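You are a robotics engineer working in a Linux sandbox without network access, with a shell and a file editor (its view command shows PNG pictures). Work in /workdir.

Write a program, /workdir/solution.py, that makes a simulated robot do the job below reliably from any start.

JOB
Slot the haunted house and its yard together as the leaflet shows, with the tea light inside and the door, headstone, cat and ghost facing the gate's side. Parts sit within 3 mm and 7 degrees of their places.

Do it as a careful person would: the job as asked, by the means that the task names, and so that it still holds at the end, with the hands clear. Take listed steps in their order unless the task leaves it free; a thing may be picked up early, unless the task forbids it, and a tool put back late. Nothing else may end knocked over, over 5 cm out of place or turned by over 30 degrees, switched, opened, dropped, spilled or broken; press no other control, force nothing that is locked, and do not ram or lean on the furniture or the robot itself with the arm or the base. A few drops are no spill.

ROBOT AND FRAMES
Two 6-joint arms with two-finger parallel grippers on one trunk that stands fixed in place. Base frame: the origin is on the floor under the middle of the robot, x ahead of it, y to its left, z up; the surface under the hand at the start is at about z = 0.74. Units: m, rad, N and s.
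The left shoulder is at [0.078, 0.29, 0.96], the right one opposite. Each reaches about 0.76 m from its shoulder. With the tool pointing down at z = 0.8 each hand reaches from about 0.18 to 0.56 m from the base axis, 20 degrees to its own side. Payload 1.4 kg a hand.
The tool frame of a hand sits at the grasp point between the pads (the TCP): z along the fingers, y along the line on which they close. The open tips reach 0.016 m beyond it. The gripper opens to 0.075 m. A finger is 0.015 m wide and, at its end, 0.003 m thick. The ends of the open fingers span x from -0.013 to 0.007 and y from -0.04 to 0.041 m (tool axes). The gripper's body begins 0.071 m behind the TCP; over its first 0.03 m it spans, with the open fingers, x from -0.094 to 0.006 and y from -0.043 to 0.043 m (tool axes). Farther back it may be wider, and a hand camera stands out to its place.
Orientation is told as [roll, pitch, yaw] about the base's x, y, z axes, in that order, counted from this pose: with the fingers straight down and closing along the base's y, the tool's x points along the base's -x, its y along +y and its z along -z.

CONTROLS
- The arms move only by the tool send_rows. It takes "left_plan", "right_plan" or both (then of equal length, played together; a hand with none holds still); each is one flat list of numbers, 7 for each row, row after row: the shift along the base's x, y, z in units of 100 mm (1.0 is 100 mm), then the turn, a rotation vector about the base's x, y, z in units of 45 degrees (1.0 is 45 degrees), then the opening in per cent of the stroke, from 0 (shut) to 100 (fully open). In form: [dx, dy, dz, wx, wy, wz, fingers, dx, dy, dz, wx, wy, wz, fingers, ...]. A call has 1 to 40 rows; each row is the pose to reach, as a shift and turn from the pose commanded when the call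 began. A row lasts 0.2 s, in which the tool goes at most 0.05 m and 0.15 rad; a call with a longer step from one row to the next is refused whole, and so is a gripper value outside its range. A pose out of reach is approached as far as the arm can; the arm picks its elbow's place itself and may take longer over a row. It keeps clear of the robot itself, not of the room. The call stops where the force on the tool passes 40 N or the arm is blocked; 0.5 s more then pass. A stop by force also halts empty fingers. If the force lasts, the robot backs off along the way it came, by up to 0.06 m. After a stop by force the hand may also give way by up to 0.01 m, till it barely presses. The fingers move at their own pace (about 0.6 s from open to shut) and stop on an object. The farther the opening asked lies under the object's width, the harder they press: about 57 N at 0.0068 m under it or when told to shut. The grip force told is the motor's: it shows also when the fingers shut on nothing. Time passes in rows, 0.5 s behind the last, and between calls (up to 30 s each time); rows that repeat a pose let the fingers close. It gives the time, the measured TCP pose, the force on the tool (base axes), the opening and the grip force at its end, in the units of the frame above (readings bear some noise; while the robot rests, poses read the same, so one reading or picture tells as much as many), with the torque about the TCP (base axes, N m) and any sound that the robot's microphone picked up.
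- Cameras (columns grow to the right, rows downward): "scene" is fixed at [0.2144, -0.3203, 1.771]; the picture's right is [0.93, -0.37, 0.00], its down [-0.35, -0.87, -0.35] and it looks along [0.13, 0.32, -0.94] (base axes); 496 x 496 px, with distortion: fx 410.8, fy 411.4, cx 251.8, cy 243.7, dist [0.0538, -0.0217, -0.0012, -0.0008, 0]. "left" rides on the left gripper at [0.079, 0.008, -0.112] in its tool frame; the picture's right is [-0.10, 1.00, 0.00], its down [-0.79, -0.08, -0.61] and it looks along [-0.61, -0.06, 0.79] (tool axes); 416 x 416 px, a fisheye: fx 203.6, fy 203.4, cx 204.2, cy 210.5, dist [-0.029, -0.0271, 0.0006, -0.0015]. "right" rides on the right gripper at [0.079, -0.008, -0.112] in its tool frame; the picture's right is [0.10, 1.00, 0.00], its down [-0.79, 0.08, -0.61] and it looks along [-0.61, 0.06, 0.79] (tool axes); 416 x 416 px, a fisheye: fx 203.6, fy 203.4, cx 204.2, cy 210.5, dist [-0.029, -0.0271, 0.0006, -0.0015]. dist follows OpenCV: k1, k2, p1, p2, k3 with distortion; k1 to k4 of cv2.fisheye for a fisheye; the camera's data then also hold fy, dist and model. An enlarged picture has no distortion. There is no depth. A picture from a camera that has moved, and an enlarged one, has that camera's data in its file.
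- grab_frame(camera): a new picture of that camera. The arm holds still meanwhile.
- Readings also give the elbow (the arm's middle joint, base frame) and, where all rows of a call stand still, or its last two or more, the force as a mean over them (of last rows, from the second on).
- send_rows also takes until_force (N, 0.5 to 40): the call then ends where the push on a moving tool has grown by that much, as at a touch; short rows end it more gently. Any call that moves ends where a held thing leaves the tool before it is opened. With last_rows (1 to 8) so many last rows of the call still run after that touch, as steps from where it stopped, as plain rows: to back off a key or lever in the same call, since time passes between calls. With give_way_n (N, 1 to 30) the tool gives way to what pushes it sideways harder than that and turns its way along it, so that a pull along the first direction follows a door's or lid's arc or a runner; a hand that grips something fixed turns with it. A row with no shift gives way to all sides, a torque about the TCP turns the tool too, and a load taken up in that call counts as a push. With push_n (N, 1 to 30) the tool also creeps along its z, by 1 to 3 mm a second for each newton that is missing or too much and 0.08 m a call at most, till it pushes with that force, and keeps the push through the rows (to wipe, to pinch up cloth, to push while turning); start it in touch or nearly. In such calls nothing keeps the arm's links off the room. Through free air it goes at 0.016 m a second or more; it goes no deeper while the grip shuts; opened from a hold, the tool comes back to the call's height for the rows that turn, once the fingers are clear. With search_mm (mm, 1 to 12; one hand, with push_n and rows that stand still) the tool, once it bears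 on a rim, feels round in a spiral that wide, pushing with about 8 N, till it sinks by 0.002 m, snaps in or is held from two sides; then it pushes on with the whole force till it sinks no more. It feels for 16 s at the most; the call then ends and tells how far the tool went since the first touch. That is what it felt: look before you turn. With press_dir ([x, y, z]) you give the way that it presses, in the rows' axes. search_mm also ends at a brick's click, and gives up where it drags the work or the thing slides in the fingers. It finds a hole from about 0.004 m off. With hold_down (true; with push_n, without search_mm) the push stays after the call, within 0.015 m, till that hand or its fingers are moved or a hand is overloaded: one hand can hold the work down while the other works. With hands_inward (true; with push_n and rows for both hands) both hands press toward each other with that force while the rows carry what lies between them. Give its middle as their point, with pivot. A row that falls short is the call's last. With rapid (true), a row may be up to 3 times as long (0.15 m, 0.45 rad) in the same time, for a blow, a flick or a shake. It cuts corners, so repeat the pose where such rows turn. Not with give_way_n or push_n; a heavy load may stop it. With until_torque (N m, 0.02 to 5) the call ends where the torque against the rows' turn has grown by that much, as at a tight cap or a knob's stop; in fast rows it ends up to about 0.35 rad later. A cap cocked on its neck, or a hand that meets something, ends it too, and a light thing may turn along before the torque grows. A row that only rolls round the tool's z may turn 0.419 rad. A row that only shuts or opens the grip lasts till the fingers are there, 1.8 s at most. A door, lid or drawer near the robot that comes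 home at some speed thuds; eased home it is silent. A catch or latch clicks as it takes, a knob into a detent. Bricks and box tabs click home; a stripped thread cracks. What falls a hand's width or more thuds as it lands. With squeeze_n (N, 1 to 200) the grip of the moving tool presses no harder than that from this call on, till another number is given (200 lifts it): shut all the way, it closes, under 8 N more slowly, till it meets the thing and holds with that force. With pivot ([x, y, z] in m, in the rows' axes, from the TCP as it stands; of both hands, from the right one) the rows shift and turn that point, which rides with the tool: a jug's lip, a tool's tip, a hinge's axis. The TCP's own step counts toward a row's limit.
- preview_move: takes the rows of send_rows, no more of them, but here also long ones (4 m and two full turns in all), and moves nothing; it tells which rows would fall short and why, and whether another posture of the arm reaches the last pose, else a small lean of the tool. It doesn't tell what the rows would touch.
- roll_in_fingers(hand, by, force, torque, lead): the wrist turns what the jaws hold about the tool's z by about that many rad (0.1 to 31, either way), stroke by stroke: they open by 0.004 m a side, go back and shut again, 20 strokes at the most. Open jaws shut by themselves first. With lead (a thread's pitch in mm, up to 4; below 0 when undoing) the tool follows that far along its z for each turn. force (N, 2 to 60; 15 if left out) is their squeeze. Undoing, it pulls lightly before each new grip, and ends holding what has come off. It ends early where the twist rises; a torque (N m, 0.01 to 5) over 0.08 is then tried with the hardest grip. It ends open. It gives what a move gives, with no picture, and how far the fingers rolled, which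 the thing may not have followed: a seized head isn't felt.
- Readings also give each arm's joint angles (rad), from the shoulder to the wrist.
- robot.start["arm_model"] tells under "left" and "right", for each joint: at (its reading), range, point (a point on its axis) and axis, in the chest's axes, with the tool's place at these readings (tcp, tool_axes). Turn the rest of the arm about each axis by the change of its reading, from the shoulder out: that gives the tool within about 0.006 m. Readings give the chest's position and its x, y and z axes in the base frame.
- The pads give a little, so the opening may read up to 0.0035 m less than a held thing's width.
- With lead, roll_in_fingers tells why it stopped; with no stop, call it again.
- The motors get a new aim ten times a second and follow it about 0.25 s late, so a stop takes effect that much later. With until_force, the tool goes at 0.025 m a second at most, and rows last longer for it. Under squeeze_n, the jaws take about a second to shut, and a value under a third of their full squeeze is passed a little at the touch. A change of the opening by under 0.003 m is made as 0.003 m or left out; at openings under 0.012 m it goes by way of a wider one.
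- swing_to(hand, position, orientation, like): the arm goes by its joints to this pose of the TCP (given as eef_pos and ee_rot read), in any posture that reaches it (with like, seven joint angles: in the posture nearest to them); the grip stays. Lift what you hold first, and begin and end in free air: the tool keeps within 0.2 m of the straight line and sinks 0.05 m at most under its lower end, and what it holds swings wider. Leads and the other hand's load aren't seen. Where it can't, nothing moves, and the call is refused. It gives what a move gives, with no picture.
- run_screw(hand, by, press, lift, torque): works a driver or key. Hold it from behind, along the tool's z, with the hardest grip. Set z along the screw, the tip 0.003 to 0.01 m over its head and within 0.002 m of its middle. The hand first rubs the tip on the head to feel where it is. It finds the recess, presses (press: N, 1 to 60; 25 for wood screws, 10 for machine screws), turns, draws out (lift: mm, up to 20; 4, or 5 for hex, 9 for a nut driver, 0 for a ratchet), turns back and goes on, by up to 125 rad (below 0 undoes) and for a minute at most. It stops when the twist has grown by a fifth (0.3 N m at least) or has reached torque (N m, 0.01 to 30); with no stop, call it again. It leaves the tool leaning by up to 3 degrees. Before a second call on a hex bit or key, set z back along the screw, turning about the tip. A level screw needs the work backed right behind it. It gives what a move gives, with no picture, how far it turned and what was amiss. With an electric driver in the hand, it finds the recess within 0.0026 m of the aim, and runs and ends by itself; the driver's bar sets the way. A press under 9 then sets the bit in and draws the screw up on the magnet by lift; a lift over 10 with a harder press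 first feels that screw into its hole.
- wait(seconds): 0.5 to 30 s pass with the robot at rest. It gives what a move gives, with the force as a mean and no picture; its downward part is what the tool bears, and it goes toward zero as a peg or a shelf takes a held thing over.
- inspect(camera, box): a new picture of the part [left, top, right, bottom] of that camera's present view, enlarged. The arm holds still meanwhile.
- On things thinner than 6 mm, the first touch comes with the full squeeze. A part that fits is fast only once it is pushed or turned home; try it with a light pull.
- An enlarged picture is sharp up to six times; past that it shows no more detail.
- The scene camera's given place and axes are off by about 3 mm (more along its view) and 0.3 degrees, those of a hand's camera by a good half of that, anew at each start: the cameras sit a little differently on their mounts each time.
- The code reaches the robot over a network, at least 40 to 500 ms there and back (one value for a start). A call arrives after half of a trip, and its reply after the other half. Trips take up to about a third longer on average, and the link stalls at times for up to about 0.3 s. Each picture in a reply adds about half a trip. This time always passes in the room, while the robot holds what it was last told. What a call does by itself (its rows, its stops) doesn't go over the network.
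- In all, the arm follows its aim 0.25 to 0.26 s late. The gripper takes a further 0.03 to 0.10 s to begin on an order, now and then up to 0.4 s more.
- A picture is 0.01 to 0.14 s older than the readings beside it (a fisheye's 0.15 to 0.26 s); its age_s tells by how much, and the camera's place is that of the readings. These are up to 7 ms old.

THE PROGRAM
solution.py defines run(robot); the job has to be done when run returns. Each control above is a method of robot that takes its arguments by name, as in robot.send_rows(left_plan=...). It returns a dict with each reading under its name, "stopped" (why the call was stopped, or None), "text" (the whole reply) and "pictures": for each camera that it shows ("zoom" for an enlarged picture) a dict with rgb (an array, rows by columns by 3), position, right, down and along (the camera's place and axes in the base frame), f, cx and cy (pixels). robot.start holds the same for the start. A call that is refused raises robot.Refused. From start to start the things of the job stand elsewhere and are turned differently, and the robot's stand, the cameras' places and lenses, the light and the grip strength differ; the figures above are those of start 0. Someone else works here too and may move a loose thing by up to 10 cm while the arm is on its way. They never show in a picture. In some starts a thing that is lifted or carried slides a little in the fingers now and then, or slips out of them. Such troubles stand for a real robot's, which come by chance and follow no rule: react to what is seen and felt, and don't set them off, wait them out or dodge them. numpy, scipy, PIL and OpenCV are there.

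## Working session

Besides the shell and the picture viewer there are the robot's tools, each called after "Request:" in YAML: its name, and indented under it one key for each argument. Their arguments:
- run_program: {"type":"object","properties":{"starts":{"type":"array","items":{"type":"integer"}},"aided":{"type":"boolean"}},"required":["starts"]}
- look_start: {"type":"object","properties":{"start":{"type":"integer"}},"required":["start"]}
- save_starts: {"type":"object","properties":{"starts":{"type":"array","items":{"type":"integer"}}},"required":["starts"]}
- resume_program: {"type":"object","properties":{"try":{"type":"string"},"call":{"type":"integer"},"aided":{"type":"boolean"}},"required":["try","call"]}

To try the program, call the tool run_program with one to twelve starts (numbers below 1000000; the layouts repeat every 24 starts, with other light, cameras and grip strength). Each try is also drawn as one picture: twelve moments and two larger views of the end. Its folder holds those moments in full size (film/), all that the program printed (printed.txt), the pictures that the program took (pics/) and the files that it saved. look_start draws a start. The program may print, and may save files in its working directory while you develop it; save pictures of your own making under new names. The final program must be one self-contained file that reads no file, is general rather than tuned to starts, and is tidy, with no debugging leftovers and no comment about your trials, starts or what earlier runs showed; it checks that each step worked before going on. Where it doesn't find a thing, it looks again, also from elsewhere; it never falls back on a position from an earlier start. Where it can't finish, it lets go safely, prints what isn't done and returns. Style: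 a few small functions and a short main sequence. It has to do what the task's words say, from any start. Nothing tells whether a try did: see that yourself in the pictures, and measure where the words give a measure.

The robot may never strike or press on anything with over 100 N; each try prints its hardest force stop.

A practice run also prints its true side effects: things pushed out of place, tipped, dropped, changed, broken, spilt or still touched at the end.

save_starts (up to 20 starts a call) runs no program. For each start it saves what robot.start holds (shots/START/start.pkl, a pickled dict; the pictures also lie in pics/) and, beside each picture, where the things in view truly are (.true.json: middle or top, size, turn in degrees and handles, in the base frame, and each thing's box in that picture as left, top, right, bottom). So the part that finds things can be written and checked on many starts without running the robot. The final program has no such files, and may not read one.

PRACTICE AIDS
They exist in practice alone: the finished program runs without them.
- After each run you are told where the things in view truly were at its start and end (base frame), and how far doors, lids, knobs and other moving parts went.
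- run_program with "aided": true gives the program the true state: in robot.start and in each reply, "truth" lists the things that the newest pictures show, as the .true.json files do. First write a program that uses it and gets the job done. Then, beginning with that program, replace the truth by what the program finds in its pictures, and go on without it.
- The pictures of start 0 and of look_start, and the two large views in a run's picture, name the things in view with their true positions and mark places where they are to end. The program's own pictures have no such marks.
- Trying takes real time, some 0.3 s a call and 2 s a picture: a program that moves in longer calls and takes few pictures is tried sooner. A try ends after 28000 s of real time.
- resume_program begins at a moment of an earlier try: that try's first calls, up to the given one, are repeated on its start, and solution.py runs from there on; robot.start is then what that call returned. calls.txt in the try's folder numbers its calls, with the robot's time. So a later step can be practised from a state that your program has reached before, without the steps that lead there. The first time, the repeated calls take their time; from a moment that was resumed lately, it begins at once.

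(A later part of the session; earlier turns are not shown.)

```bash
cd /workdir/dev; cat src/h_build.py
```

```text
# ---------------------------------------------------------------- taking and fitting

def glide(arm, tool, pace=0.006, fade=10, free=True):
    """Moves the tool straight to a pose, trembling slightly, and lets it settle there."""
    start = arm.expected(arm.aim)
    step = gap(tool, start)
    count = int(np.ceil(max(np.linalg.norm(step[:3]) / pace, np.linalg.norm(step[3:]) / (4 * pace), 1)))
    if not arm.play(arm.shaken([arm.nearest(T) for T in straight(start, tool, count)], fade=fade)):
        raise Trouble("the hand was stopped")
    if fade and free:
        arm.note_sag()


def look_again(work, arm, part):
    """Makes sure with the hand's camera that the part is still there, and notes its exact pose."""
    view = work.locate(arm, part.outline(part.pose))
    if part.slot is None:
        seen, found = work.see(view, part, part.pose, resting_doubt(part, part.pose, 0.5))
    else:
        seen, found = work.see_racked(view, part)
    trace("pre", view, part=part.name, T=seen, found=found, d=gap(seen, part.pose))
    if found < 0.42:
        part.examined = False
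        raise Trouble(f"the {part.name} is not where it was")
    part.pose = seen


def close_in(work, arm, part, move):
    """Brings the open hand round the part. Returns the pose that the part is to have between the fingers."""
    grasp, start = move.grasp, move.start
    distance = approach_length(part.solid, grasp)
    for _ in range(3):
        before = backed(start @ grasp.tool, distance)
        work.travel(arm, arm.nearest(before), grasp.opening)
        look_again(work, arm, part)
        start = source(part, work.obstacles(part)).best(arm, grasp)[1]
        if start is None:
            raise Trouble(f"the {part.name} can't be taken so")
        if (abs(gap(backed(start @ grasp.tool, distance), before)) < [0.014] * 3 + [0.17] * 3).all():
            break
    else:
        raise Trouble(f"the {part.name} doesn't keep its place")
    part.pose = min(part.turns(part.pose), key=lambda T: abs(T - start).max())
    try:
        if part.slot is None:
            glide(arm, backed(start @ grasp.tool, min(distance, 0.022)))
            look_again(work, arm, part)
            seen = min(part.turns(part.pose), key=lambda T: abs(T - start).max())
            turn = gap(seen, start)[3:] * Z * (part.alike < 12)
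            part.pose, start = seen, about(part.middle(seen), turn) @ pose(part.middle(seen) - part.middle(start)) @ start
        else:
            entry = entry_pose(part, part.pose, start @ grasp.tool, grasp.opening)
            glide(arm, backed(entry, distance), fade=4, free=False)
            glide(arm, entry, 0.005, fade=0)
        glide(arm, start @ grasp.tool, free=False)
    except Trouble:
        glide(arm, before, fade=0)
        raise
    return start


def take(work, part, move):
    """Grips the part and lifts it."""
    arm, grasp = move.arm, move.grasp
    start = close_in(work, arm, part, move)
    miss = gap(arm.tool, start @ grasp.tool)
    arm.grasp = grasp
    askew = part.slot is not None and start[0, 2] < -0.17  # a light grip lets the part swing into line as it comes free
    arm.play([arm.aim] * 10, 0.0, squeeze_n=8 if askew else part.squeeze if grasp.width > 6 * MM else 200)
    trace("grip", None, width=arm.width / MM + np.zeros(1), d=miss)
    if not (arm.has_hold() or askew and MM < arm.width < 0.012):
        part.examined = False
        let_go(arm, part, grasp.opening)
        raise Trouble(f"the fingers missed the {part.name}")
    off = inv(start @ grasp.tool) @ arm.tool
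    arm.held = arm.gripped = inv(grasp.tool @ pose(off[:3, 3] * [1, 0, 1], rotvec(off[:3, :3]) * Y))
    arm.part, part.slot = part, None
    clear = raised(arm.tool, source(part, []).rise * MM)
    for more in (0, 0.005, 0.01, 0.015):
        glide(arm, raised(clear, more), 0.003 if askew else 0.005, fade=6 * (more > 0), free=False)
        trace("lift", None, width=arm.width / MM + np.zeros(1), d=gap(arm.tool, clear))
        if arm.tool[2, 3] > clear[2, 3] - 0.01:
            break
    if askew:
        arm.play([arm.aim] * 3, squeeze_n=200)


def lift_clear(work, arm):
    """Raises the hand till what it holds touches nothing."""
    for _ in range(5):
        if clearance([(arm.part.solid, arm.tool @ arm.held)], work.obstacles(), 0.01) < 2 * MM:
            glide(arm, raised(arm.tool, 0.018), 0.004, fade=4, free=False)


def check_hold(work, arm, margin=0.25):
    """Finds the hand's pose and the held part's pose in it. It counts as having slid if that fits better by margin."""
    part = arm.part
    if not arm.has_hold():
        raise Trouble(f"the {part.name} has slipped")
    view = work.locate(arm, part.outline(arm.tool @ arm.held))
    guess = arm.tool @ pose(Y * np.median(arm.middles)) @ arm.gripped
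    aside = 0.3 + 2 / len(arm.middles)
    pads = arm.tool if arm.grasp.flat else pose(part.middle(guess), arm.tool[:3, :3])
    tilts = np.array([0.4, 1.2, 0.4] if arm.grasp.flat else [2, 8, 2])
    seen, found = work.see(view, part, guess, spread((1.2, aside, 1), tilts, pads, part.middle(guess)))
    margin *= 1 if part.rack else 0.5  # flat parts are seen edge on
    if found < 0.95 - margin:
        slid, found_slid = work.see(view, part, guess, spread((5, aside, 5), tilts + Y * 9, pads, part.middle(guess)))
        trace("slid?", None, found=found_slid, was=found, d=gap(inv(arm.tool) @ slid, arm.gripped))
        if found_slid > found + margin:
            seen, found = slid, found_slid
    trace("hold", view, part=part.name, T=seen, found=found, d=gap(inv(arm.tool) @ seen, arm.gripped), width=arm.width)
    if found > 0.35:
        arm.held = inv(arm.tool) @ seen
    if found > 0.65:
        arm.middles.append((arm.held @ arm.grasp.tool)[1, 3])


class Seating:
    """How a held part finds its place: tilted so that one corner leads, and pressed with small, set forces.

    The part leans along way and is canted toward side; both are in its own axes. The corner lands short of its own,
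    and slides on along way and then aside.
    """

    def __init__(self, arm, goal, way, side, size):
        part, self.arm, self.goal = arm.part, arm, goal
        home = part.at_home(goal)
        self.foot, self.depth, self.rise = (part.foot, part.depth, part.rise) if home else ((4, 0), 8.5, 8.5)
        self.firm = 0.4 if part.solid is SPIRE else 1  # the tower's top yields to little
        if self.foot is None:
            corner, tilts, lead = -way * max(part.notches), (-8, 0), (2.5, 0)
        elif len(self.foot) == 1:
            corner, tilts, lead = way * self.foot[0] / 2, (max(6, 170 / self.foot[0]), 0), (3, 0)
        elif part.solid is ROOF:
            corner, tilts, lead = way * self.foot[0] / 2 + Z * 36, (14, 0), (6, 0)
        else:
            depth, width = self.foot
            corner, tilts, lead = (way * depth + side * width) / 2, (np.clip(200 / depth, 5, 10), 6.5), (2.5, 2.5)
            if depth == 4:
                tilts, lead = (10, width and np.clip(180 / width, 6.5, 9)), (2, width and np.clip(width / 6, 4, 8))
        self.corner, self.cornered, self.tilts = apply(goal, corner * MM), lead[1] > 0, np.multiply(tilts, size * DEG)
        self.way, self.side = np.array([way, side]) @ goal[:3, :3].T
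        self.top = self.depth  # the corner's height as it first bears
        self.state = self.hover = dict(height=self.rise + 3.5, back=lead[0], short=lead[1], lean=bool(self.foot), cant=1)

    def tool(self, height, back, short, lean, cant, twist=0):
        """The tool's pose with the corner so high and so far from its place (mm), and the part tilted and twisted."""
        tilt = self.way * self.tilts[0] * lean + self.side * self.tilts[1] * cant
        turn = about(self.corner, np.cross(Z, tilt) + Z * twist * DEG)
        return pose((Z * height - self.way * back - self.side * short) * MM) @ turn @ self.goal @ inv(self.arm.held)

    def cost(self, obstacles):
        """How tight it is for the arm and the part; infinite if there is no room."""
        arm, room, least_slack = self.arm, 0.01, 0.15
        for height, lean in ((self.rise + 8.5, self.hover["lean"]), (self.depth - 3, 1)):
            tool = self.tool(**{**self.hover, "height": height, "lean": lean})
            q = arm.solve(tool)
            if q is None:
                return np.inf
            standing = [body for body in obstacles if body[0] is not JIG and self.goal[2, 3] < 0.01]
            room = leeway(arm.bodies(q, arm.width), obstacles, clearance([(arm.part.solid, tool @ arm.held)], standing, room))
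            least_slack = min(least_slack, slack(q))
        return 0.01 / max(room, 0.0005) - 1 + 1.5 - 10 * least_slack

    def aim(self, down=0, on=0, aside=0, **place):
        """The joint angles to aim at for a pose and for forces (N) down, on and aside."""
        point, out = self.corner + Z * place["height"] * MM, self.corner - self.goal[:3, 3]
        for axis, tilt in ((self.way, place["lean"]), (self.side, place["cant"])):
            point = point - axis * (out @ axis) * (1 - tilt)
        return self.arm.pressing(self.tool(**place), point, (self.way * on + self.side * aside) * self.firm - Z * down)

    def off(self):
        """How far the leading corner is from its place, in mm: on, aside and up."""
        corner = apply(self.arm.tool @ self.arm.held @ inv(self.goal), self.corner)
        return np.array([self.way, self.side, Z]) @ (corner - self.corner) / MM

    def run(self, *stages):
        """Goes through stages, each a number of rows and the values that change in them; returns the corner's height."""
        path = []
        for count, changes in stages:
            before, self.state = self.state, {**self.state, **changes}
            for share in (np.arange(count) + 1) / count:
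                path.append(self.aim(**{name: before.get(name, 0) * (1 - share) + value * share
                                        for name, value in self.state.items()}))
        if not self.arm.play(self.arm.shaken(path)):
            raise Trouble("the hand was stopped")
        trace("stage", None, d=np.r_[self.off() * MM, gap(self.arm.tool @ self.arm.held, self.goal)[3:]],
              s=" ".join(f"{n[0]}{v:.1f}" for n, v in self.state.items() if v))
        return self.off()[2]

    def sunk(self):
        return self.off()[2] < self.top - 1.4

    def missed(self):
        """Whether the corner has slid past its place."""
        return not self.sunk() and max(self.off()[:2]) > 6

    def enter(self):
        """Sets the corner in, slides it home and rights the part there."""
        height = self.run((2, dict(height=self.depth)), (3, dict(down=2.5)), (3, {}))
        self.top, sway = np.clip(height, self.depth - 3.5, self.depth + 4), 1.2 * (len(self.foot) == 1)
        for on in (0.7, 1.4, 2.1):
            if not self.sunk() and self.off()[0] < 1.3:
                height = self.run((4, dict(on=on, back=0, twist=1, aside=sway)), (4, dict(twist=-1, aside=-sway)),
                                  (2, dict(twist=0, aside=0)))
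        if not self.missed():
            thin = self.foot[0] == 4  # a leaning tab would wedge in its slot
            on = 0.6 if thin else 1.5 if self.cornered else 2.5 if self.sunk() else 1.2
            height = self.run((4, dict(height=height, back=0, on=on, lean=0.15 if thin else 1)),
                              (5, dict(short=0, aside=2 * self.cornered)),
                              (3, dict(twist=1.5)), (3, dict(twist=-1.5)), (2, dict(twist=0)))
        if not self.missed():
            height = self.run((2, dict(height=height, down=3.5)), (7, dict(lean=0, cant=0, on=min(on, 1.5))),
                              (2, dict(twist=1.5)), (3, dict(twist=-1.5)), (2, dict(twist=0, on=0, aside=0)))
        return self.press_home(height)

    def bridge(self):
        """Lowers the roof's leading rib inside its gable and leans it on that, so that the other rib clears its own."""
        low = self.depth + 3 - self.foot[0] * self.tilts[0]
        self.run((5, dict(height=low)), (2, {}))
        self.run((6, dict(back=0, on=0.4)), (2, {}))
        self.run((8, dict(lean=0, back=-1.5, height=min(low, 8))), (3, dict(height=3)), (4, dict(back=0, on=0)), (4, {}))
        return self.run((3, dict(back=np.clip(self.off()[0], -2, 2))), (3, dict(height=0)), (3, dict(down=1.5)))

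    def hook(self):
        """Sweeps a notched part slowly to and fro till it sinks. It is tilted at first, so that one notch catches."""
        self.run((12, dict(height=self.depth + 4)), (5, dict(height=self.depth + 2, lean=1)))
        height = self.run((2, dict(height=self.depth)), (2, dict(down=1.5)))
        on, sense, lean = 0, 1, 1
        for _ in range(22):
            on += 0.4 * sense
            height = self.run((5, dict(height=height, on=on, lean=lean)))
            if apply(self.arm.tool @ self.arm.held @ inv(self.goal), 2 * self.goal[:3, 3] - self.corner)[2] \
                    < self.corner[2] + (self.depth - 7) * MM:
                break
            if sense * self.off()[0] > 3.5 or sense * on > 2.2:
                sense, lean = -sense, 0.3
        return self.press_home(self.run((4, dict(height=height, on=0, lean=0, back=0))))

    def press_home(self, height):
        """Presses the part down with a wiggle that grows while it sticks."""
        size = 1.0
        for _ in range(10):
            if height < 0.5 or size > (1.2 if height < 2.5 else 2.2) or self.missed():
                break
            before = height
            height = self.run((3, dict(height=max(height - 2, 0), down=2 + 2 * size, on=size, twist=size, lean=0.1 * size)),
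                              (3, dict(on=0, aside=size, twist=-size, lean=0)),
                              (3, dict(on=-size, aside=0, twist=size, lean=-0.1 * size)),
                              (3, dict(on=0, aside=-size, twist=-size, lean=0)), (2, dict(aside=0, twist=0)))
            size += 0.5 * (height > before - 2)
        return height


def seatings(work, arm, goal):
    """The ways to seat the held part: one for each leading corner that there is room for, the easiest first."""
    part, obstacles = arm.part, work.obstacles()
    eye, closing = apply(inv(arm.held), arm.mount[:3, 3]), unit(arm.held[1, :3] * [1, 1, 0])
    if part.at_home(goal) and part.notches:
        return [Seating(arm, goal, Y * sense * np.sign(eye[1]), X, 1) for sense in (-1, -1, 1)]
    if part.foot and len(part.foot) == 1:
        corners = [(way, np.cross(Z, way)) for way in (closing, -closing)]
    else:
        corners = list(itertools.product((X, -X), (Y,) if part.solid is ROOF else (Y, -Y)))
    rated = []
    for corner in corners:
        options = [(Seating(arm, goal, *corner, size), 4 * (1 - size)) for size in (1, 0.7, 0.45)]
        rated.append(min([(cost + option.cost(obstacles), option) for option, cost in options], key=lambda pair: pair[0]))
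    rated.sort(key=lambda pair: pair[0])
    return [option for cost, option in rated if cost <= rated[0][0] + 3]


def seat(work, arm, goal):
    """Fits the held part into its place, or into a rack or slot. Returns whether it went in."""
    for count, way in zip(range(4), itertools.cycle(seatings(work, arm, goal))):
        if count == 0:
            work.travel(arm, arm.nearest(raised(way.tool(**way.hover), 5 * MM)))
            check_hold(work, arm)
        glide(arm, way.tool(**way.hover), 0.004)
        check_hold(work, arm, 0.1 if count % 2 else 0.25)
        trace("hover", None, d=gap(arm.tool, way.tool(**way.hover)), way=way.way, side=way.side, tilt=way.tilts / DEG)
        way.state = way.hover
        height = way.bridge() if arm.part.solid is ROOF else way.enter() if way.foot else way.hook()
        if not way.missed():
            way.run((4, dict(height=height, down=0.5, on=0, aside=0)))
            check_hold(work, arm)
            trace("end", None, d=gap(arm.tool @ arm.held, goal))
            if gap(arm.tool @ arm.held, goal)[2] < 4.5 * MM:
                return True
        way.run((3 + int(max(way.rise - height, 0)) // 4, dict(height=way.rise + 7, down=0, on=0, aside=0)))
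    return False


def set_down(work, arm, goal):
    """Lowers the held part straight onto the ground."""
    work.travel(arm, arm.nearest(raised(goal @ inv(arm.held), 0.018)))
    check_hold(work, arm)
    glide(arm, raised(goal @ inv(arm.held), 3 * MM), 0.003, free=False)
    arm.play(arm.shaken([arm.pressing(goal @ inv(arm.held), arm.part.middle(goal), -Z)] * 6))
    trace("end", None, d=gap(arm.tool @ arm.held, goal))
    return True


def let_go(arm, part, opening):
    """Opens the fingers and draws them back."""
    arm.play([arm.aim] * 3, opening)
    arm.part = None
    glide(arm, backed(arm.tool, approach_length(part.solid, arm.grasp)), 0.008, fade=4, free=False)


def check_place(work, arm, part):
    """Whether the part sits in its place, as the hand's camera sees it from here or else from other sides."""
    doubt = spread((5 if part.solid is ROOF else 0.4, 0.4, 2.5), (0.8, 1.5, 0.8), part.place, part.middle(part.place))
    for arm in itertools.chain([arm] if arm else [], work.sides(part, part.place)):
        view = work.locate(arm, part.outline(part.place))
        seen, found = work.see(view, part, part.place, doubt)
        off = (part.middle(seen) - part.middle(part.place)) / MM
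        trace("after", view, part=part.name, T=seen, found=found, d=gap(seen, part.place))
        part.done = found > 0.42 and abs(off[2]) < 2.5 and abs(off[:2]).max() < (1.8 if part.solid is ROOF else 3.5)
        part.pose, part.examined = part.place if part.done else seen, found > 0.6
        if part.done or (part.examined and off[2] > -2.5):
            return


def put(work, arm, goal):
    """Puts the held part in its place or on a station, and lets go. Returns whether it got there."""
    part = arm.part
    home = part.at_home(goal)
    if not (seat if part.rack or home else set_down)(work, arm, goal):
        return False
    part.pose, part.slot = (goal, None) if home else (arm.tool @ arm.held, goal if part.rack else None)
    let_go(arm, part, release_opening(arm.grasp) + 2 * MM * (arm.grasp.width < 0.06))
    if home:
        check_place(work, arm, part)
    return True
```

```bash
cd /workdir/dev; cat src/e_world.py src/f_find.py
```

```text
# ---------------------------------------------------------------- the work as it stands

TABLE = -8 * MM
LEAFLET = [(x, y, z) for y in (-300, 300) for x, z in ((325, -8), (600, -8), (600, 300), (480, 300))]
ROOM = Solid([box((-200, 600), (-800, 800), (-40, -8)), LEAFLET], 1000)


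def clearance(bodies, obstacles, enough):
    """The least distance between two lists of bodies (roughly), counted up to enough."""
    least = enough
    for solid, T in bodies:
        centre = apply(T, solid.middle)
        for other, U in obstacles:
            if np.linalg.norm(centre - apply(U, other.middle)) < solid.radius + other.radius + least:
                M = inv(U) @ T
                least = min(least, other.nearest(apply(M, solid.points), least))
                if other.radius < 0.2:
                    least = min(least, solid.nearest(apply(inv(M), other.points), least))
    return least


class Work:
    """The robot, its cameras and what is known of every part."""

    def __init__(self, robot):
        self.robot = robot
        self.arms = [Arm(robot, "left"), Arm(robot, "right")]
        self.lens = robot.start["pictures"]["scene"]
        self.camera = camera_pose(self.lens)
        self.parts = make_kit()

    def bodies(self, *but):
        """The parts that stand or lie somewhere."""
        but = [*but, *[arm.part for arm in self.arms]]
        return [(part.solid, part.pose) for part in self.parts if part.pose is not None and part not in but]

    def screens(self, *but):
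        """What may stand between a camera and a part: other parts, and the robot where it is parked."""
        parked = [body for arm in self.arms if arm.parked() for body in arm.bodies(arm.aim, arm.opening)]
        return [*self.bodies(*but), *parked, (PLATFORM, self.arms[0].stand)]

    def obstacles(self, part=None, at_its_turn=False):
        """Everything but this part that an arm may hit: now, or once the parts before it are fitted."""
        fitted = self.parts[:self.parts.index(part)] if at_its_turn else []
        stand = self.arms[0].stand
        return [*self.bodies(part, *fitted), *[(other.solid, other.place) for other in fitted],
                (JIG, np.eye(4)), (ROOM, np.eye(4)), (PLATFORM, stand), (WALLS, stand)]

    def swing_aside(self, arm):
        """Folds the arm and turns it to the robot's side, out of the scene camera's way."""
        folded, aside = np.r_[arm.aim[0], REST[1:]], np.r_[-1.85, REST[1:]]
        if not arm.play(arm.between(arm.aim, folded, 0.04) + arm.between(folded, aside, 0.04)):
            raise Trouble("the arm was stopped on its way")

    def stand_aside(self):
        for arm in self.arms:
            if not arm.parked():
                self.travel(arm, REST, settle=False)
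        for arm in self.arms:
            self.swing_aside(arm)

    def scene(self, points):
        return View(enlarge(self.robot, "scene", self.lens, self.camera, points, 45), self.camera)

    def find_board(self):
        """Finds the green plate with the scene camera, and makes its frame the frame of all that follows."""
        view = self.scene(np.array(box((0.15, 0.7), (-0.3, 0.3), (0.76,))))
        xs, ys = np.meshgrid(np.arange(0.1, 0.8, 0.002), np.arange(-0.45, 0.45, 0.002), indexing="ij")
        ground = np.dstack([xs, ys, np.full_like(xs, 0.74 - TABLE + TOP * MM)])
        red, green, _ = np.log(view.colours(view.project(ground)) + 8).transpose(2, 0, 1)
        best = (-np.inf,)
        for turn in np.arange(-44, 45, 2):
            plate, around = (cv2.fillConvexPoly(np.zeros((181, 181), np.float32), np.int32(
                cv2.boxPoints(((90, 90), size, float(-turn)))), 1) for size in ((130, 90), (160, 120)))
            match = cv2.filter2D(green - red, -1, plate / plate.sum() - (around - plate) / (around - plate).sum())
            best = max(best, (match.max(), turn, match.argmax()))
        board = pose(ground.reshape(-1, 3)[best[2]] - Z * TOP * MM, Z * best[1] * DEG)
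        doubt = spread((6, 6, 8), (0.4, 0.4, 2))
        for _ in range(2):
            view = self.scene(apply(board, np.array(box((-0.14, 0.2), (-0.2, 0.34), (0,)))))
            racked = [(solid, board @ T, MM) for solid, T in self.bodies()]
            step, _, found = fit([Edges(view, [(JIG, board)], racked)], board[:3, 3], doubt)
            board = moved(board, step)
            if found > 0.45:
                break
        else:
            raise Trouble("the board is not to be seen")
        self.camera = inv(board) @ self.camera
        for arm in self.arms:
            arm.stand = inv(pose(board[:3, 3], Z * np.arctan2(board[1, 0], board[0, 0])))
            arm.tool, arm.doubt = arm.expected(arm.read, True)
        return found

    def locate(self, arm, points, least=80):
        """Takes a picture of these points with the arm's camera, and finds the hand's pose from the jig's edges."""
        view = arm.picture(points, least)
        others = [*view.screens, *[(*body, MM) for body in self.bodies()]]
        others += [(arm.part.solid, arm.tool @ arm.held, 2 * MM)] if arm.part else []
        pivot = arm.tool[:3, 3]
        step, told, found = fit([Edges(view, [(JIG, np.eye(4))], others)], pivot, arm.doubt * 2)
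        if found > 0.45:
            motion = inv(motions_of(step[None], pivot)[0])
            arm.tool = motion @ arm.tool
            arm.learn(arm.tool, inv(told + inv(arm.doubt) * 0.01))
            arm.doubt = inv(told + inv(arm.doubt))
            view.camera, view.screens = motion @ view.camera, [(solid, motion @ T, m) for solid, T, m in view.screens]
        view.found, view.step = found, step
        return view

    def first_looks(self, arm):
        """Learns the arm's errors roughly, well above the plate."""
        for turn, height in ((0.3, 0.16), (1.2, 0.13), (0.8, 0.15)):
            options = [arm.solve(pose([x, y * arm.side, height], rot(Y * -lean) @ rot(Z * -turn * arm.side) @ DOWN), 0.05)
                       for lean in (0.2, 0.4) for x, y in ((0, 0.04), (-0.04, 0.08), (-0.08, 0.12))]
            self.travel(arm, next(q for q in options if q is not None))
            self.locate(arm, np.array(box((-0.13, 0.1), (-0.14, 0.2), (0,))))

    def see(self, view, part, T, doubt):
        """A part's pose in a picture, given a guess and its middle's covariance, and the share of its edges found."""
        others = [*view.screens, *[(*body, 0.5 * MM) for body in self.bodies(part)], (JIG, np.eye(4), -0.5 * MM)]
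        pivot = part.middle(T)
        step, told, found = fit([Edges(view, [(part.solid, T)], others)], pivot, doubt)
        return motions_of(step[None], pivot)[0] @ T, found

    def see_racked(self, view, part):
        """The same for a part in a rack or slot, where it may lean either way."""
        foot = apply(part.slot, Z * 4 * MM)
        guesses = [about(foot, Y * lean * DEG) @ part.slot for lean in (0, 6, -6)]
        fits = [self.see(view, part, T, spread((0.3, 2, 0.3), (0.2, 2.5, 0.6), pose(foot), part.middle(T))) for T in guesses]
        return max(fits, key=lambda result: result[1] - 2 * np.linalg.norm(apply(result[0], Z * 4 * MM) - foot) * 10)

    def viewpoints(self, part, T, wish=None, distances=(0.21, 0.27, 0.35)):
        """Poses from which a hand's camera sees the part well, the best first, as (arm, joint angles, direction)."""
        target, points, options = apply(T, part.solid.middle), apply(T, part.solid.points[::9]), []
        obstacles, screens = [*self.obstacles(part), (part.solid, T)], [*self.bodies(part), (PLATFORM, self.arms[0].stand)]
        line = rot(Y * -0.3) @ Z
        for arm, heading, lean, distance in itertools.product(
                self.arms, np.arange(-120, 121, 30) * DEG, (0, 0.4, 0.8, 1.15), distances):
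            R = rot(Z * heading) @ rot(Y * -lean) @ DOWN
            q = arm.solve(pose(target - R @ (arm.mount[:3, 3] + line * distance), R), 0.06)
            if q is not None:
                way, eye = R @ line, target - R @ line * distance
                cost = 6 * distance + 0.5 * arm.parked() + 0.2 * abs(q - arm.aim).max()
                cost += 2 * np.linalg.norm(way - wish) if wish is not None else 2 * abs(way[2] + 0.7)
                cost += 4 * np.any([solid.hides(apply(inv(U), eye), apply(inv(U), points), 0) for solid, U in screens], 0).mean()
                options.append((cost, arm, q, way))
        for _, arm, q, way in sorted(options, key=lambda option: option[0]):
            if clearance(arm.bodies(q, arm.opening), obstacles, 0.03) > 0.022:
                yield arm, q, way

    def sides(self, part, T):
        """Brings a hand's camera to the best view of a part and then to one from another side; yields the arm."""
        tried = []
        for arm, q, way in self.viewpoints(part, T):
            if all(way @ other < 0.85 for other in tried):
                self.travel(arm, q)
                yield arm
                tried.append(way)
                if len(tried) == 2:
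                    return

    def room(self, arm, q, opening, obstacles, enough):
        """How much room the arm and what it holds have at these joint angles."""
        bodies = arm.bodies(q, opening)
        return clearance(bodies + ([(arm.part.solid, bodies[2][1] @ arm.held)] if arm.part else []), obstacles, enough)

    def travel(self, arm, goal, opening=None, settle=True):
        """Goes through free air to these joint angles, after the other arm has made way."""
        other = self.arms[1 - self.arms.index(arm)]
        if goal is not REST and not other.parked():
            self.travel(other, REST, settle=False)
        if arm.parked():
            arm.play(arm.between(arm.aim, REST, 0.04))
        opening = arm.opening if opening is None else opening
        obstacles, width = self.obstacles(), max(opening, arm.width)
        ends = [self.room(arm, q, width, obstacles, 0.02) for q in (arm.aim, goal)]

        def free(path, most):
            tools = np.array([arm.frames(q)[-1][:3, 3] for q in (arm.aim, *path)])
            gone = np.cumsum(np.linalg.norm(np.diff(tools, axis=0), axis=1))
            needed = np.minimum(np.minimum(ends[0] + 0.25 * gone, ends[1] + 0.25 * (gone[-1] - gone)) - 2 * MM, most)
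            return all(self.room(arm, path[k], width, obstacles, 0.02) > needed[k]
                       for k in np.random.default_rng(0).permutation(len(path)))

        for most, corners in ((most, way) for most in (0.018, 0.009, 0.004, 0.001) for way in self.ways(arm, goal)):
            legs = list(zip([arm.aim, *corners], [*corners, goal]))
            if free([q for leg in legs for q in arm.between(*leg, 0.015)], most):
                path = [q for leg in legs for q in [*arm.between(*leg, min(0.042, 0.008 + 4 * most)), leg[1]]]
                if not arm.play(path + (arm.shaken([goal], fade=10) if settle else []), opening):
                    raise Trouble("the arm was stopped on its way")
                return arm.note_sag() if settle else arm.catch_up()
        raise Trouble("there is no free way")

    @staticmethod
    def ways(arm, goal):
        """Lists of corners for a way to the goal, the simplest first."""
        def lifted(q, height):
            for share in (0, 0.3, 0.6):
                above = arm.solve(raised(arm.expected(q), height * (1 - share)), 0.02)
                if above is not None:
                    return above - [0, 2.2 * height * share, 0, 0, 0, 0]
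            return q - [0, 2.2 * height, 0, 0, 0, 0]

        def exits(q):
            tool = arm.expected(q)
            outs = [arm.solve(pose(way * 0.035) @ tool, 0.02) for way in (-tool[:3, 2], X, -X, Y, -Y)]
            return [[], *[[lifted(q, height)] for height in (0.03, 0.06, 0.1, 0.14)],
                    *[[out, lifted(out, 0.08)] for out in outs if out is not None]]

        yield []
        leaving, coming = exits(arm.aim), exits(goal)
        for a, b in sorted(np.ndindex(len(leaving), len(coming)), key=sum)[1:]:
            yield leaving[a] + coming[b][::-1]
        for height, pull in itertools.product((0.03, 0.07, 0.12), (0.5, 1)):
            corners = [lifted(q, height) for q in (arm.aim, goal)]
            yield [corners[0], *[q + pull * (REST - q) * [0, 1, 1, 1, 1, 1] for q in corners], corners[1]]


# ---------------------------------------------------------------- finding loose parts

GROUND = np.dstack(np.meshgrid(np.arange(-0.176, 0.36, 0.002), np.arange(-0.6, 0.6, 0.002), [0.0], indexing="ij"))
LOOKOUTS = [(-80, -240, 0), (-90, 0, 0), (130, -260, 0), (40, -400, 0), (200, -40, 0), (-40, 220, 0), (180, 200, 0)]
GROUND_TONES = np.array([(0.2, 0.23, 0.28), (0.355, 0.155, 0.07), (0, 0, 0)])  # of table, board and plate


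def storey(points):
    """0 over the table, 1 over the board and 2 over the plate."""
    x, y = points[..., 0] / MM, points[..., 1] / MM
    return ((abs(x - 35) < 165) & (abs(y) < 330)).astype(int) + ((abs(x) < 90) & (abs(y) < 130))


def ground_height(points):
    return np.array([TABLE, 0, TOP * MM])[storey(points)]


def tones(rgb):
    """Redness, blueness and brightness, as logarithms."""
    red, green, blue = np.moveaxis(np.log(rgb + 8), -1, 0)
    return np.stack([red - green, blue - green, (red + green + blue) / 3], -1)


def colour_cast(view):
    """What the camera and the light add to every tone, judged by the ground."""
    points = GROUND[12:-20:5, ::5].reshape(-1, 3)
    points = points[view.holds(points)]
    for solid, T, margin in view.screens:
        points = points[~solid.hides(apply(inv(T), view.camera[:3, 3]), apply(inv(T), points), margin)]
    return np.median(tones(view.colours(view.project(points)[None])[0]) - GROUND_TONES[storey(points)], 0)


def hidden(work, view, part):
    """The pixels that are taken by other parts or by the robot."""
    return view.silhouette([body[:2] for body in view.screens] + work.bodies(part) if view.screens else work.screens(part))


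def resemblance(view, cast, part):
    """How much each pixel looks like the part, and unlike the ground."""
    shades = tones(view.rgb) - cast

    def like(tone, leeway):
        return 1 / (1 + (((shades - np.float32(tone)) ** 2) @ np.float32(leeway) ** -2 / 2.5) ** 2)

    ground = np.max([like(tone, (0.04, 0.06, 0.35)) for tone in GROUND_TONES], 0)
    return np.float32(like(part.tone, (0.13, 0.2, 0.55)) * (1 - ground))


def blobs(view, like, part):
    """Places where something of the part's colour and size may lie, the likeliest first."""
    ground = GROUND + Z * np.sort(part.solid.reach)[0]
    like = cv2.remap(like, np.float32(view.project(ground)), None, cv2.INTER_LINEAR)
    nearness = np.clip((0.33 - ground[..., 0]) / 0.12, 0.15, 1)  # the leaflet stands behind, and has every colour
    size = max(np.sort(part.solid.reach)[:2].mean() / 0.002 * 0.7, 4)
    match = (cv2.GaussianBlur(like, (0, 0), size) - cv2.GaussianBlur(like, (0, 0), 2.5 * size)) * nearness
    for _ in range(5):
        best = np.unravel_index(match.argmax(), match.shape)
        if match[best] > 0.04:
            yield ground[best]
        cv2.circle(match, (int(best[1]), int(best[0])), int(part.solid.radius / 0.003) + 5, 0, -1)


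def slid(T, middle, eye, ray, lift):
    """The pose shifted so that a point of it lies on this ray from the eye, higher by lift."""
    return pose(eye + ray * (middle[2] + lift - eye[2]) / ray[2] - middle) @ T


def guesses(view, like, part, place):
    """Each way of resting and each heading, shifted to where its outline covers most of the part's colour."""
    eye = view.camera[:3, 3]
    scale = min(1, 16 * np.linalg.norm(place - eye) / view.focal / part.solid.radius)
    gain = np.pad(cv2.resize(like - 0.3, (round(view.size * scale),) * 2, interpolation=cv2.INTER_AREA), 14, "edge")
    for tilt in part.tilts:
        for heading in np.arange(0, 360 if tilt else 360 / part.alike, 30 if part.alike == 12 else 15):
            T = pose(place * [1, 1, 0], Z * heading * DEG) @ part.solid.resting(Y * tilt * DEG)
            _, score, _, shift = cv2.minMaxLoc(cv2.matchTemplate(gain, view.silhouette([(part.solid, T)], scale), cv2.TM_CCORR))
            middle = apply(T, part.solid.middle)
            ray = view.rays(view.project(middle[None]) + (np.array(shift) - 14) / scale)[0]
            for height in (TABLE, 0, TOP * MM):
                U = slid(T, middle, eye, ray, height)
                below = ground_height(apply(U, part.solid.middle) + np.array(box((-4, 4), (-4, 4), (0,))) * MM)
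                if height in below:
                    yield score, U


def resting_doubt(part, T, size=1.0):
    """How far a part that seems to rest so may be off: little in height and tilt where it stands on level ground."""
    corners = part.outline(T)
    feet = corners[corners[:, 2] < corners[:, 2].min() + 2 * MM]
    level = np.ptp(storey(feet[:, None] + np.array(box((-5, 5), (-5, 5), (0,))) * MM)) == 0
    if level and part.solid is TOWER and abs(T[2, 2]) < 0.05:
        return spread((4 * size, 4 * size, 0.6), (0.6, 0.6, 8 * size))
    if T[2, 2] < 0.9 or not (level or part.solid is not ROOF):
        return spread((4, 4, 4), (7, 7, 10)) * size ** 2
    return spread((4 * size, 4 * size, 0.6 if level else 4 * size), (0.4, 0.4, 8 * size if part.alike < 12 else 0.3))


def identify(work, view, cast, part, place):
    """The part's best pose near a place in this picture, as (score, pose)."""
    like, covered = resemblance(view, cast, part), hidden(work, view, part)
    options = sorted(guesses(view, np.where(covered > 0, np.minimum(like, 0.3), like), part, place), key=lambda o: -o[0])
    nudges = motions_of(np.array(list(itertools.product(*[(-2 * MM, 0, 2 * MM)] * 2, *[(0,)] * 4))), place)

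    def edge_score(T):
        edges = Edges(view, [(part.solid, T)])
        return edges.scores(nudges, 6).max() / (len(edges.points) + 10) if len(edges.points) > 5 else -1

    options = sorted([T for score, T in options[:40] if score > 0.6 * options[0][0]], key=edge_score, reverse=True)
    options = options[:4] + [T for T in options[4:] if T[2, 2] > 0.9][:1] + [part.pose] * (part.pose is not None)
    best = (0, None)
    for T in options:
        T, found = work.see(view, part, T, resting_doubt(part, T))
        mask = view.silhouette([(part.solid, T)])
        shown = (like * mask * (1 - covered)).sum() / (mask.sum() + 1)
        best = max(best, (found * min(1, shown / 0.25) * (1 if T[2, 2] > 0.9 else 0.93), T), key=lambda b: b[0])
    return best


def spot(work, part, overview, look):
    """Seeks the part in an overview and in closer pictures, which look(points) takes. Returns whether it was found."""
    cast, best = colour_cast(overview), (0, None)
    covered = cv2.dilate(hidden(work, overview, part), np.ones((3, 3)))
    expected = [] if part.pose is None else [part.middle(part.pose)]
    for place in [*expected, *blobs(overview, resemblance(overview, cast, part) * (1 - covered), part)]:
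        view = look(place + np.array(box(*[(-1, 1)] * 2, (0,))) * (part.solid.radius + 0.02))
        result = identify(work, view, cast, part, place)
        trace("spot", view, part=part.name, T=result[1], score=result[0], at=place / MM)
        best = max(best, result, key=lambda b: b[0])
        if best[0] > 0.66:
            break
    if best[0] > 0.52:
        part.pose, part.slot = best[1], None
    return best[0] > 0.52


def spot_with(work, arm, part, place):
    """Seeks the part about a place with a hand's camera."""
    overview = work.locate(arm, place[None], 125)
    trace("wide", overview)
    part.examined = spot(work, part, overview, lambda points: arm.picture(points, 36))
    return part.examined


def examine(work, part):
    """Looks from near at a part that was seen from afar, and from another side if need be."""
    for arm in work.sides(part, part.pose):
        if part.slot is not None:
            seen, found = work.see_racked(work.locate(arm, part.outline(part.slot)), part)
            trace("rack", None, part=part.name, found=found, d=gap(seen, part.slot))
            if found > 0.5:
                part.pose, part.examined = seen, True
        if part.examined or spot_with(work, arm, part, part.middle(part.pose)):
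            return
    part.pose = None
    raise Trouble(f"the {part.name} is not where it seemed to be")


def spot_from_afar(work, parts):
    """Seeks parts with the scene camera, the largest first."""
    work.stand_aside()
    overview = work.scene(np.array(box((-0.17, 0.3), (-0.5, 0.36), (0,))))
    trace("overview", overview)
    for part in sorted(parts, key=lambda part: -part.solid.radius):
        spot(work, part, overview, work.scene)


def search_with_hands(work, parts):
    """Seeks the parts that are still missing with the hands' cameras, from above one place after another."""
    for place in np.array(LOOKOUTS) * MM:
        for part in [part for part in parts if part.pose is None]:
            for arm, q, _ in itertools.islice(work.viewpoints(part, pose(place), np.array([0.4, 0, -0.9]), (0.3, 0.35)), 1):
                work.travel(arm, q)
                spot_with(work, arm, part, place)
```

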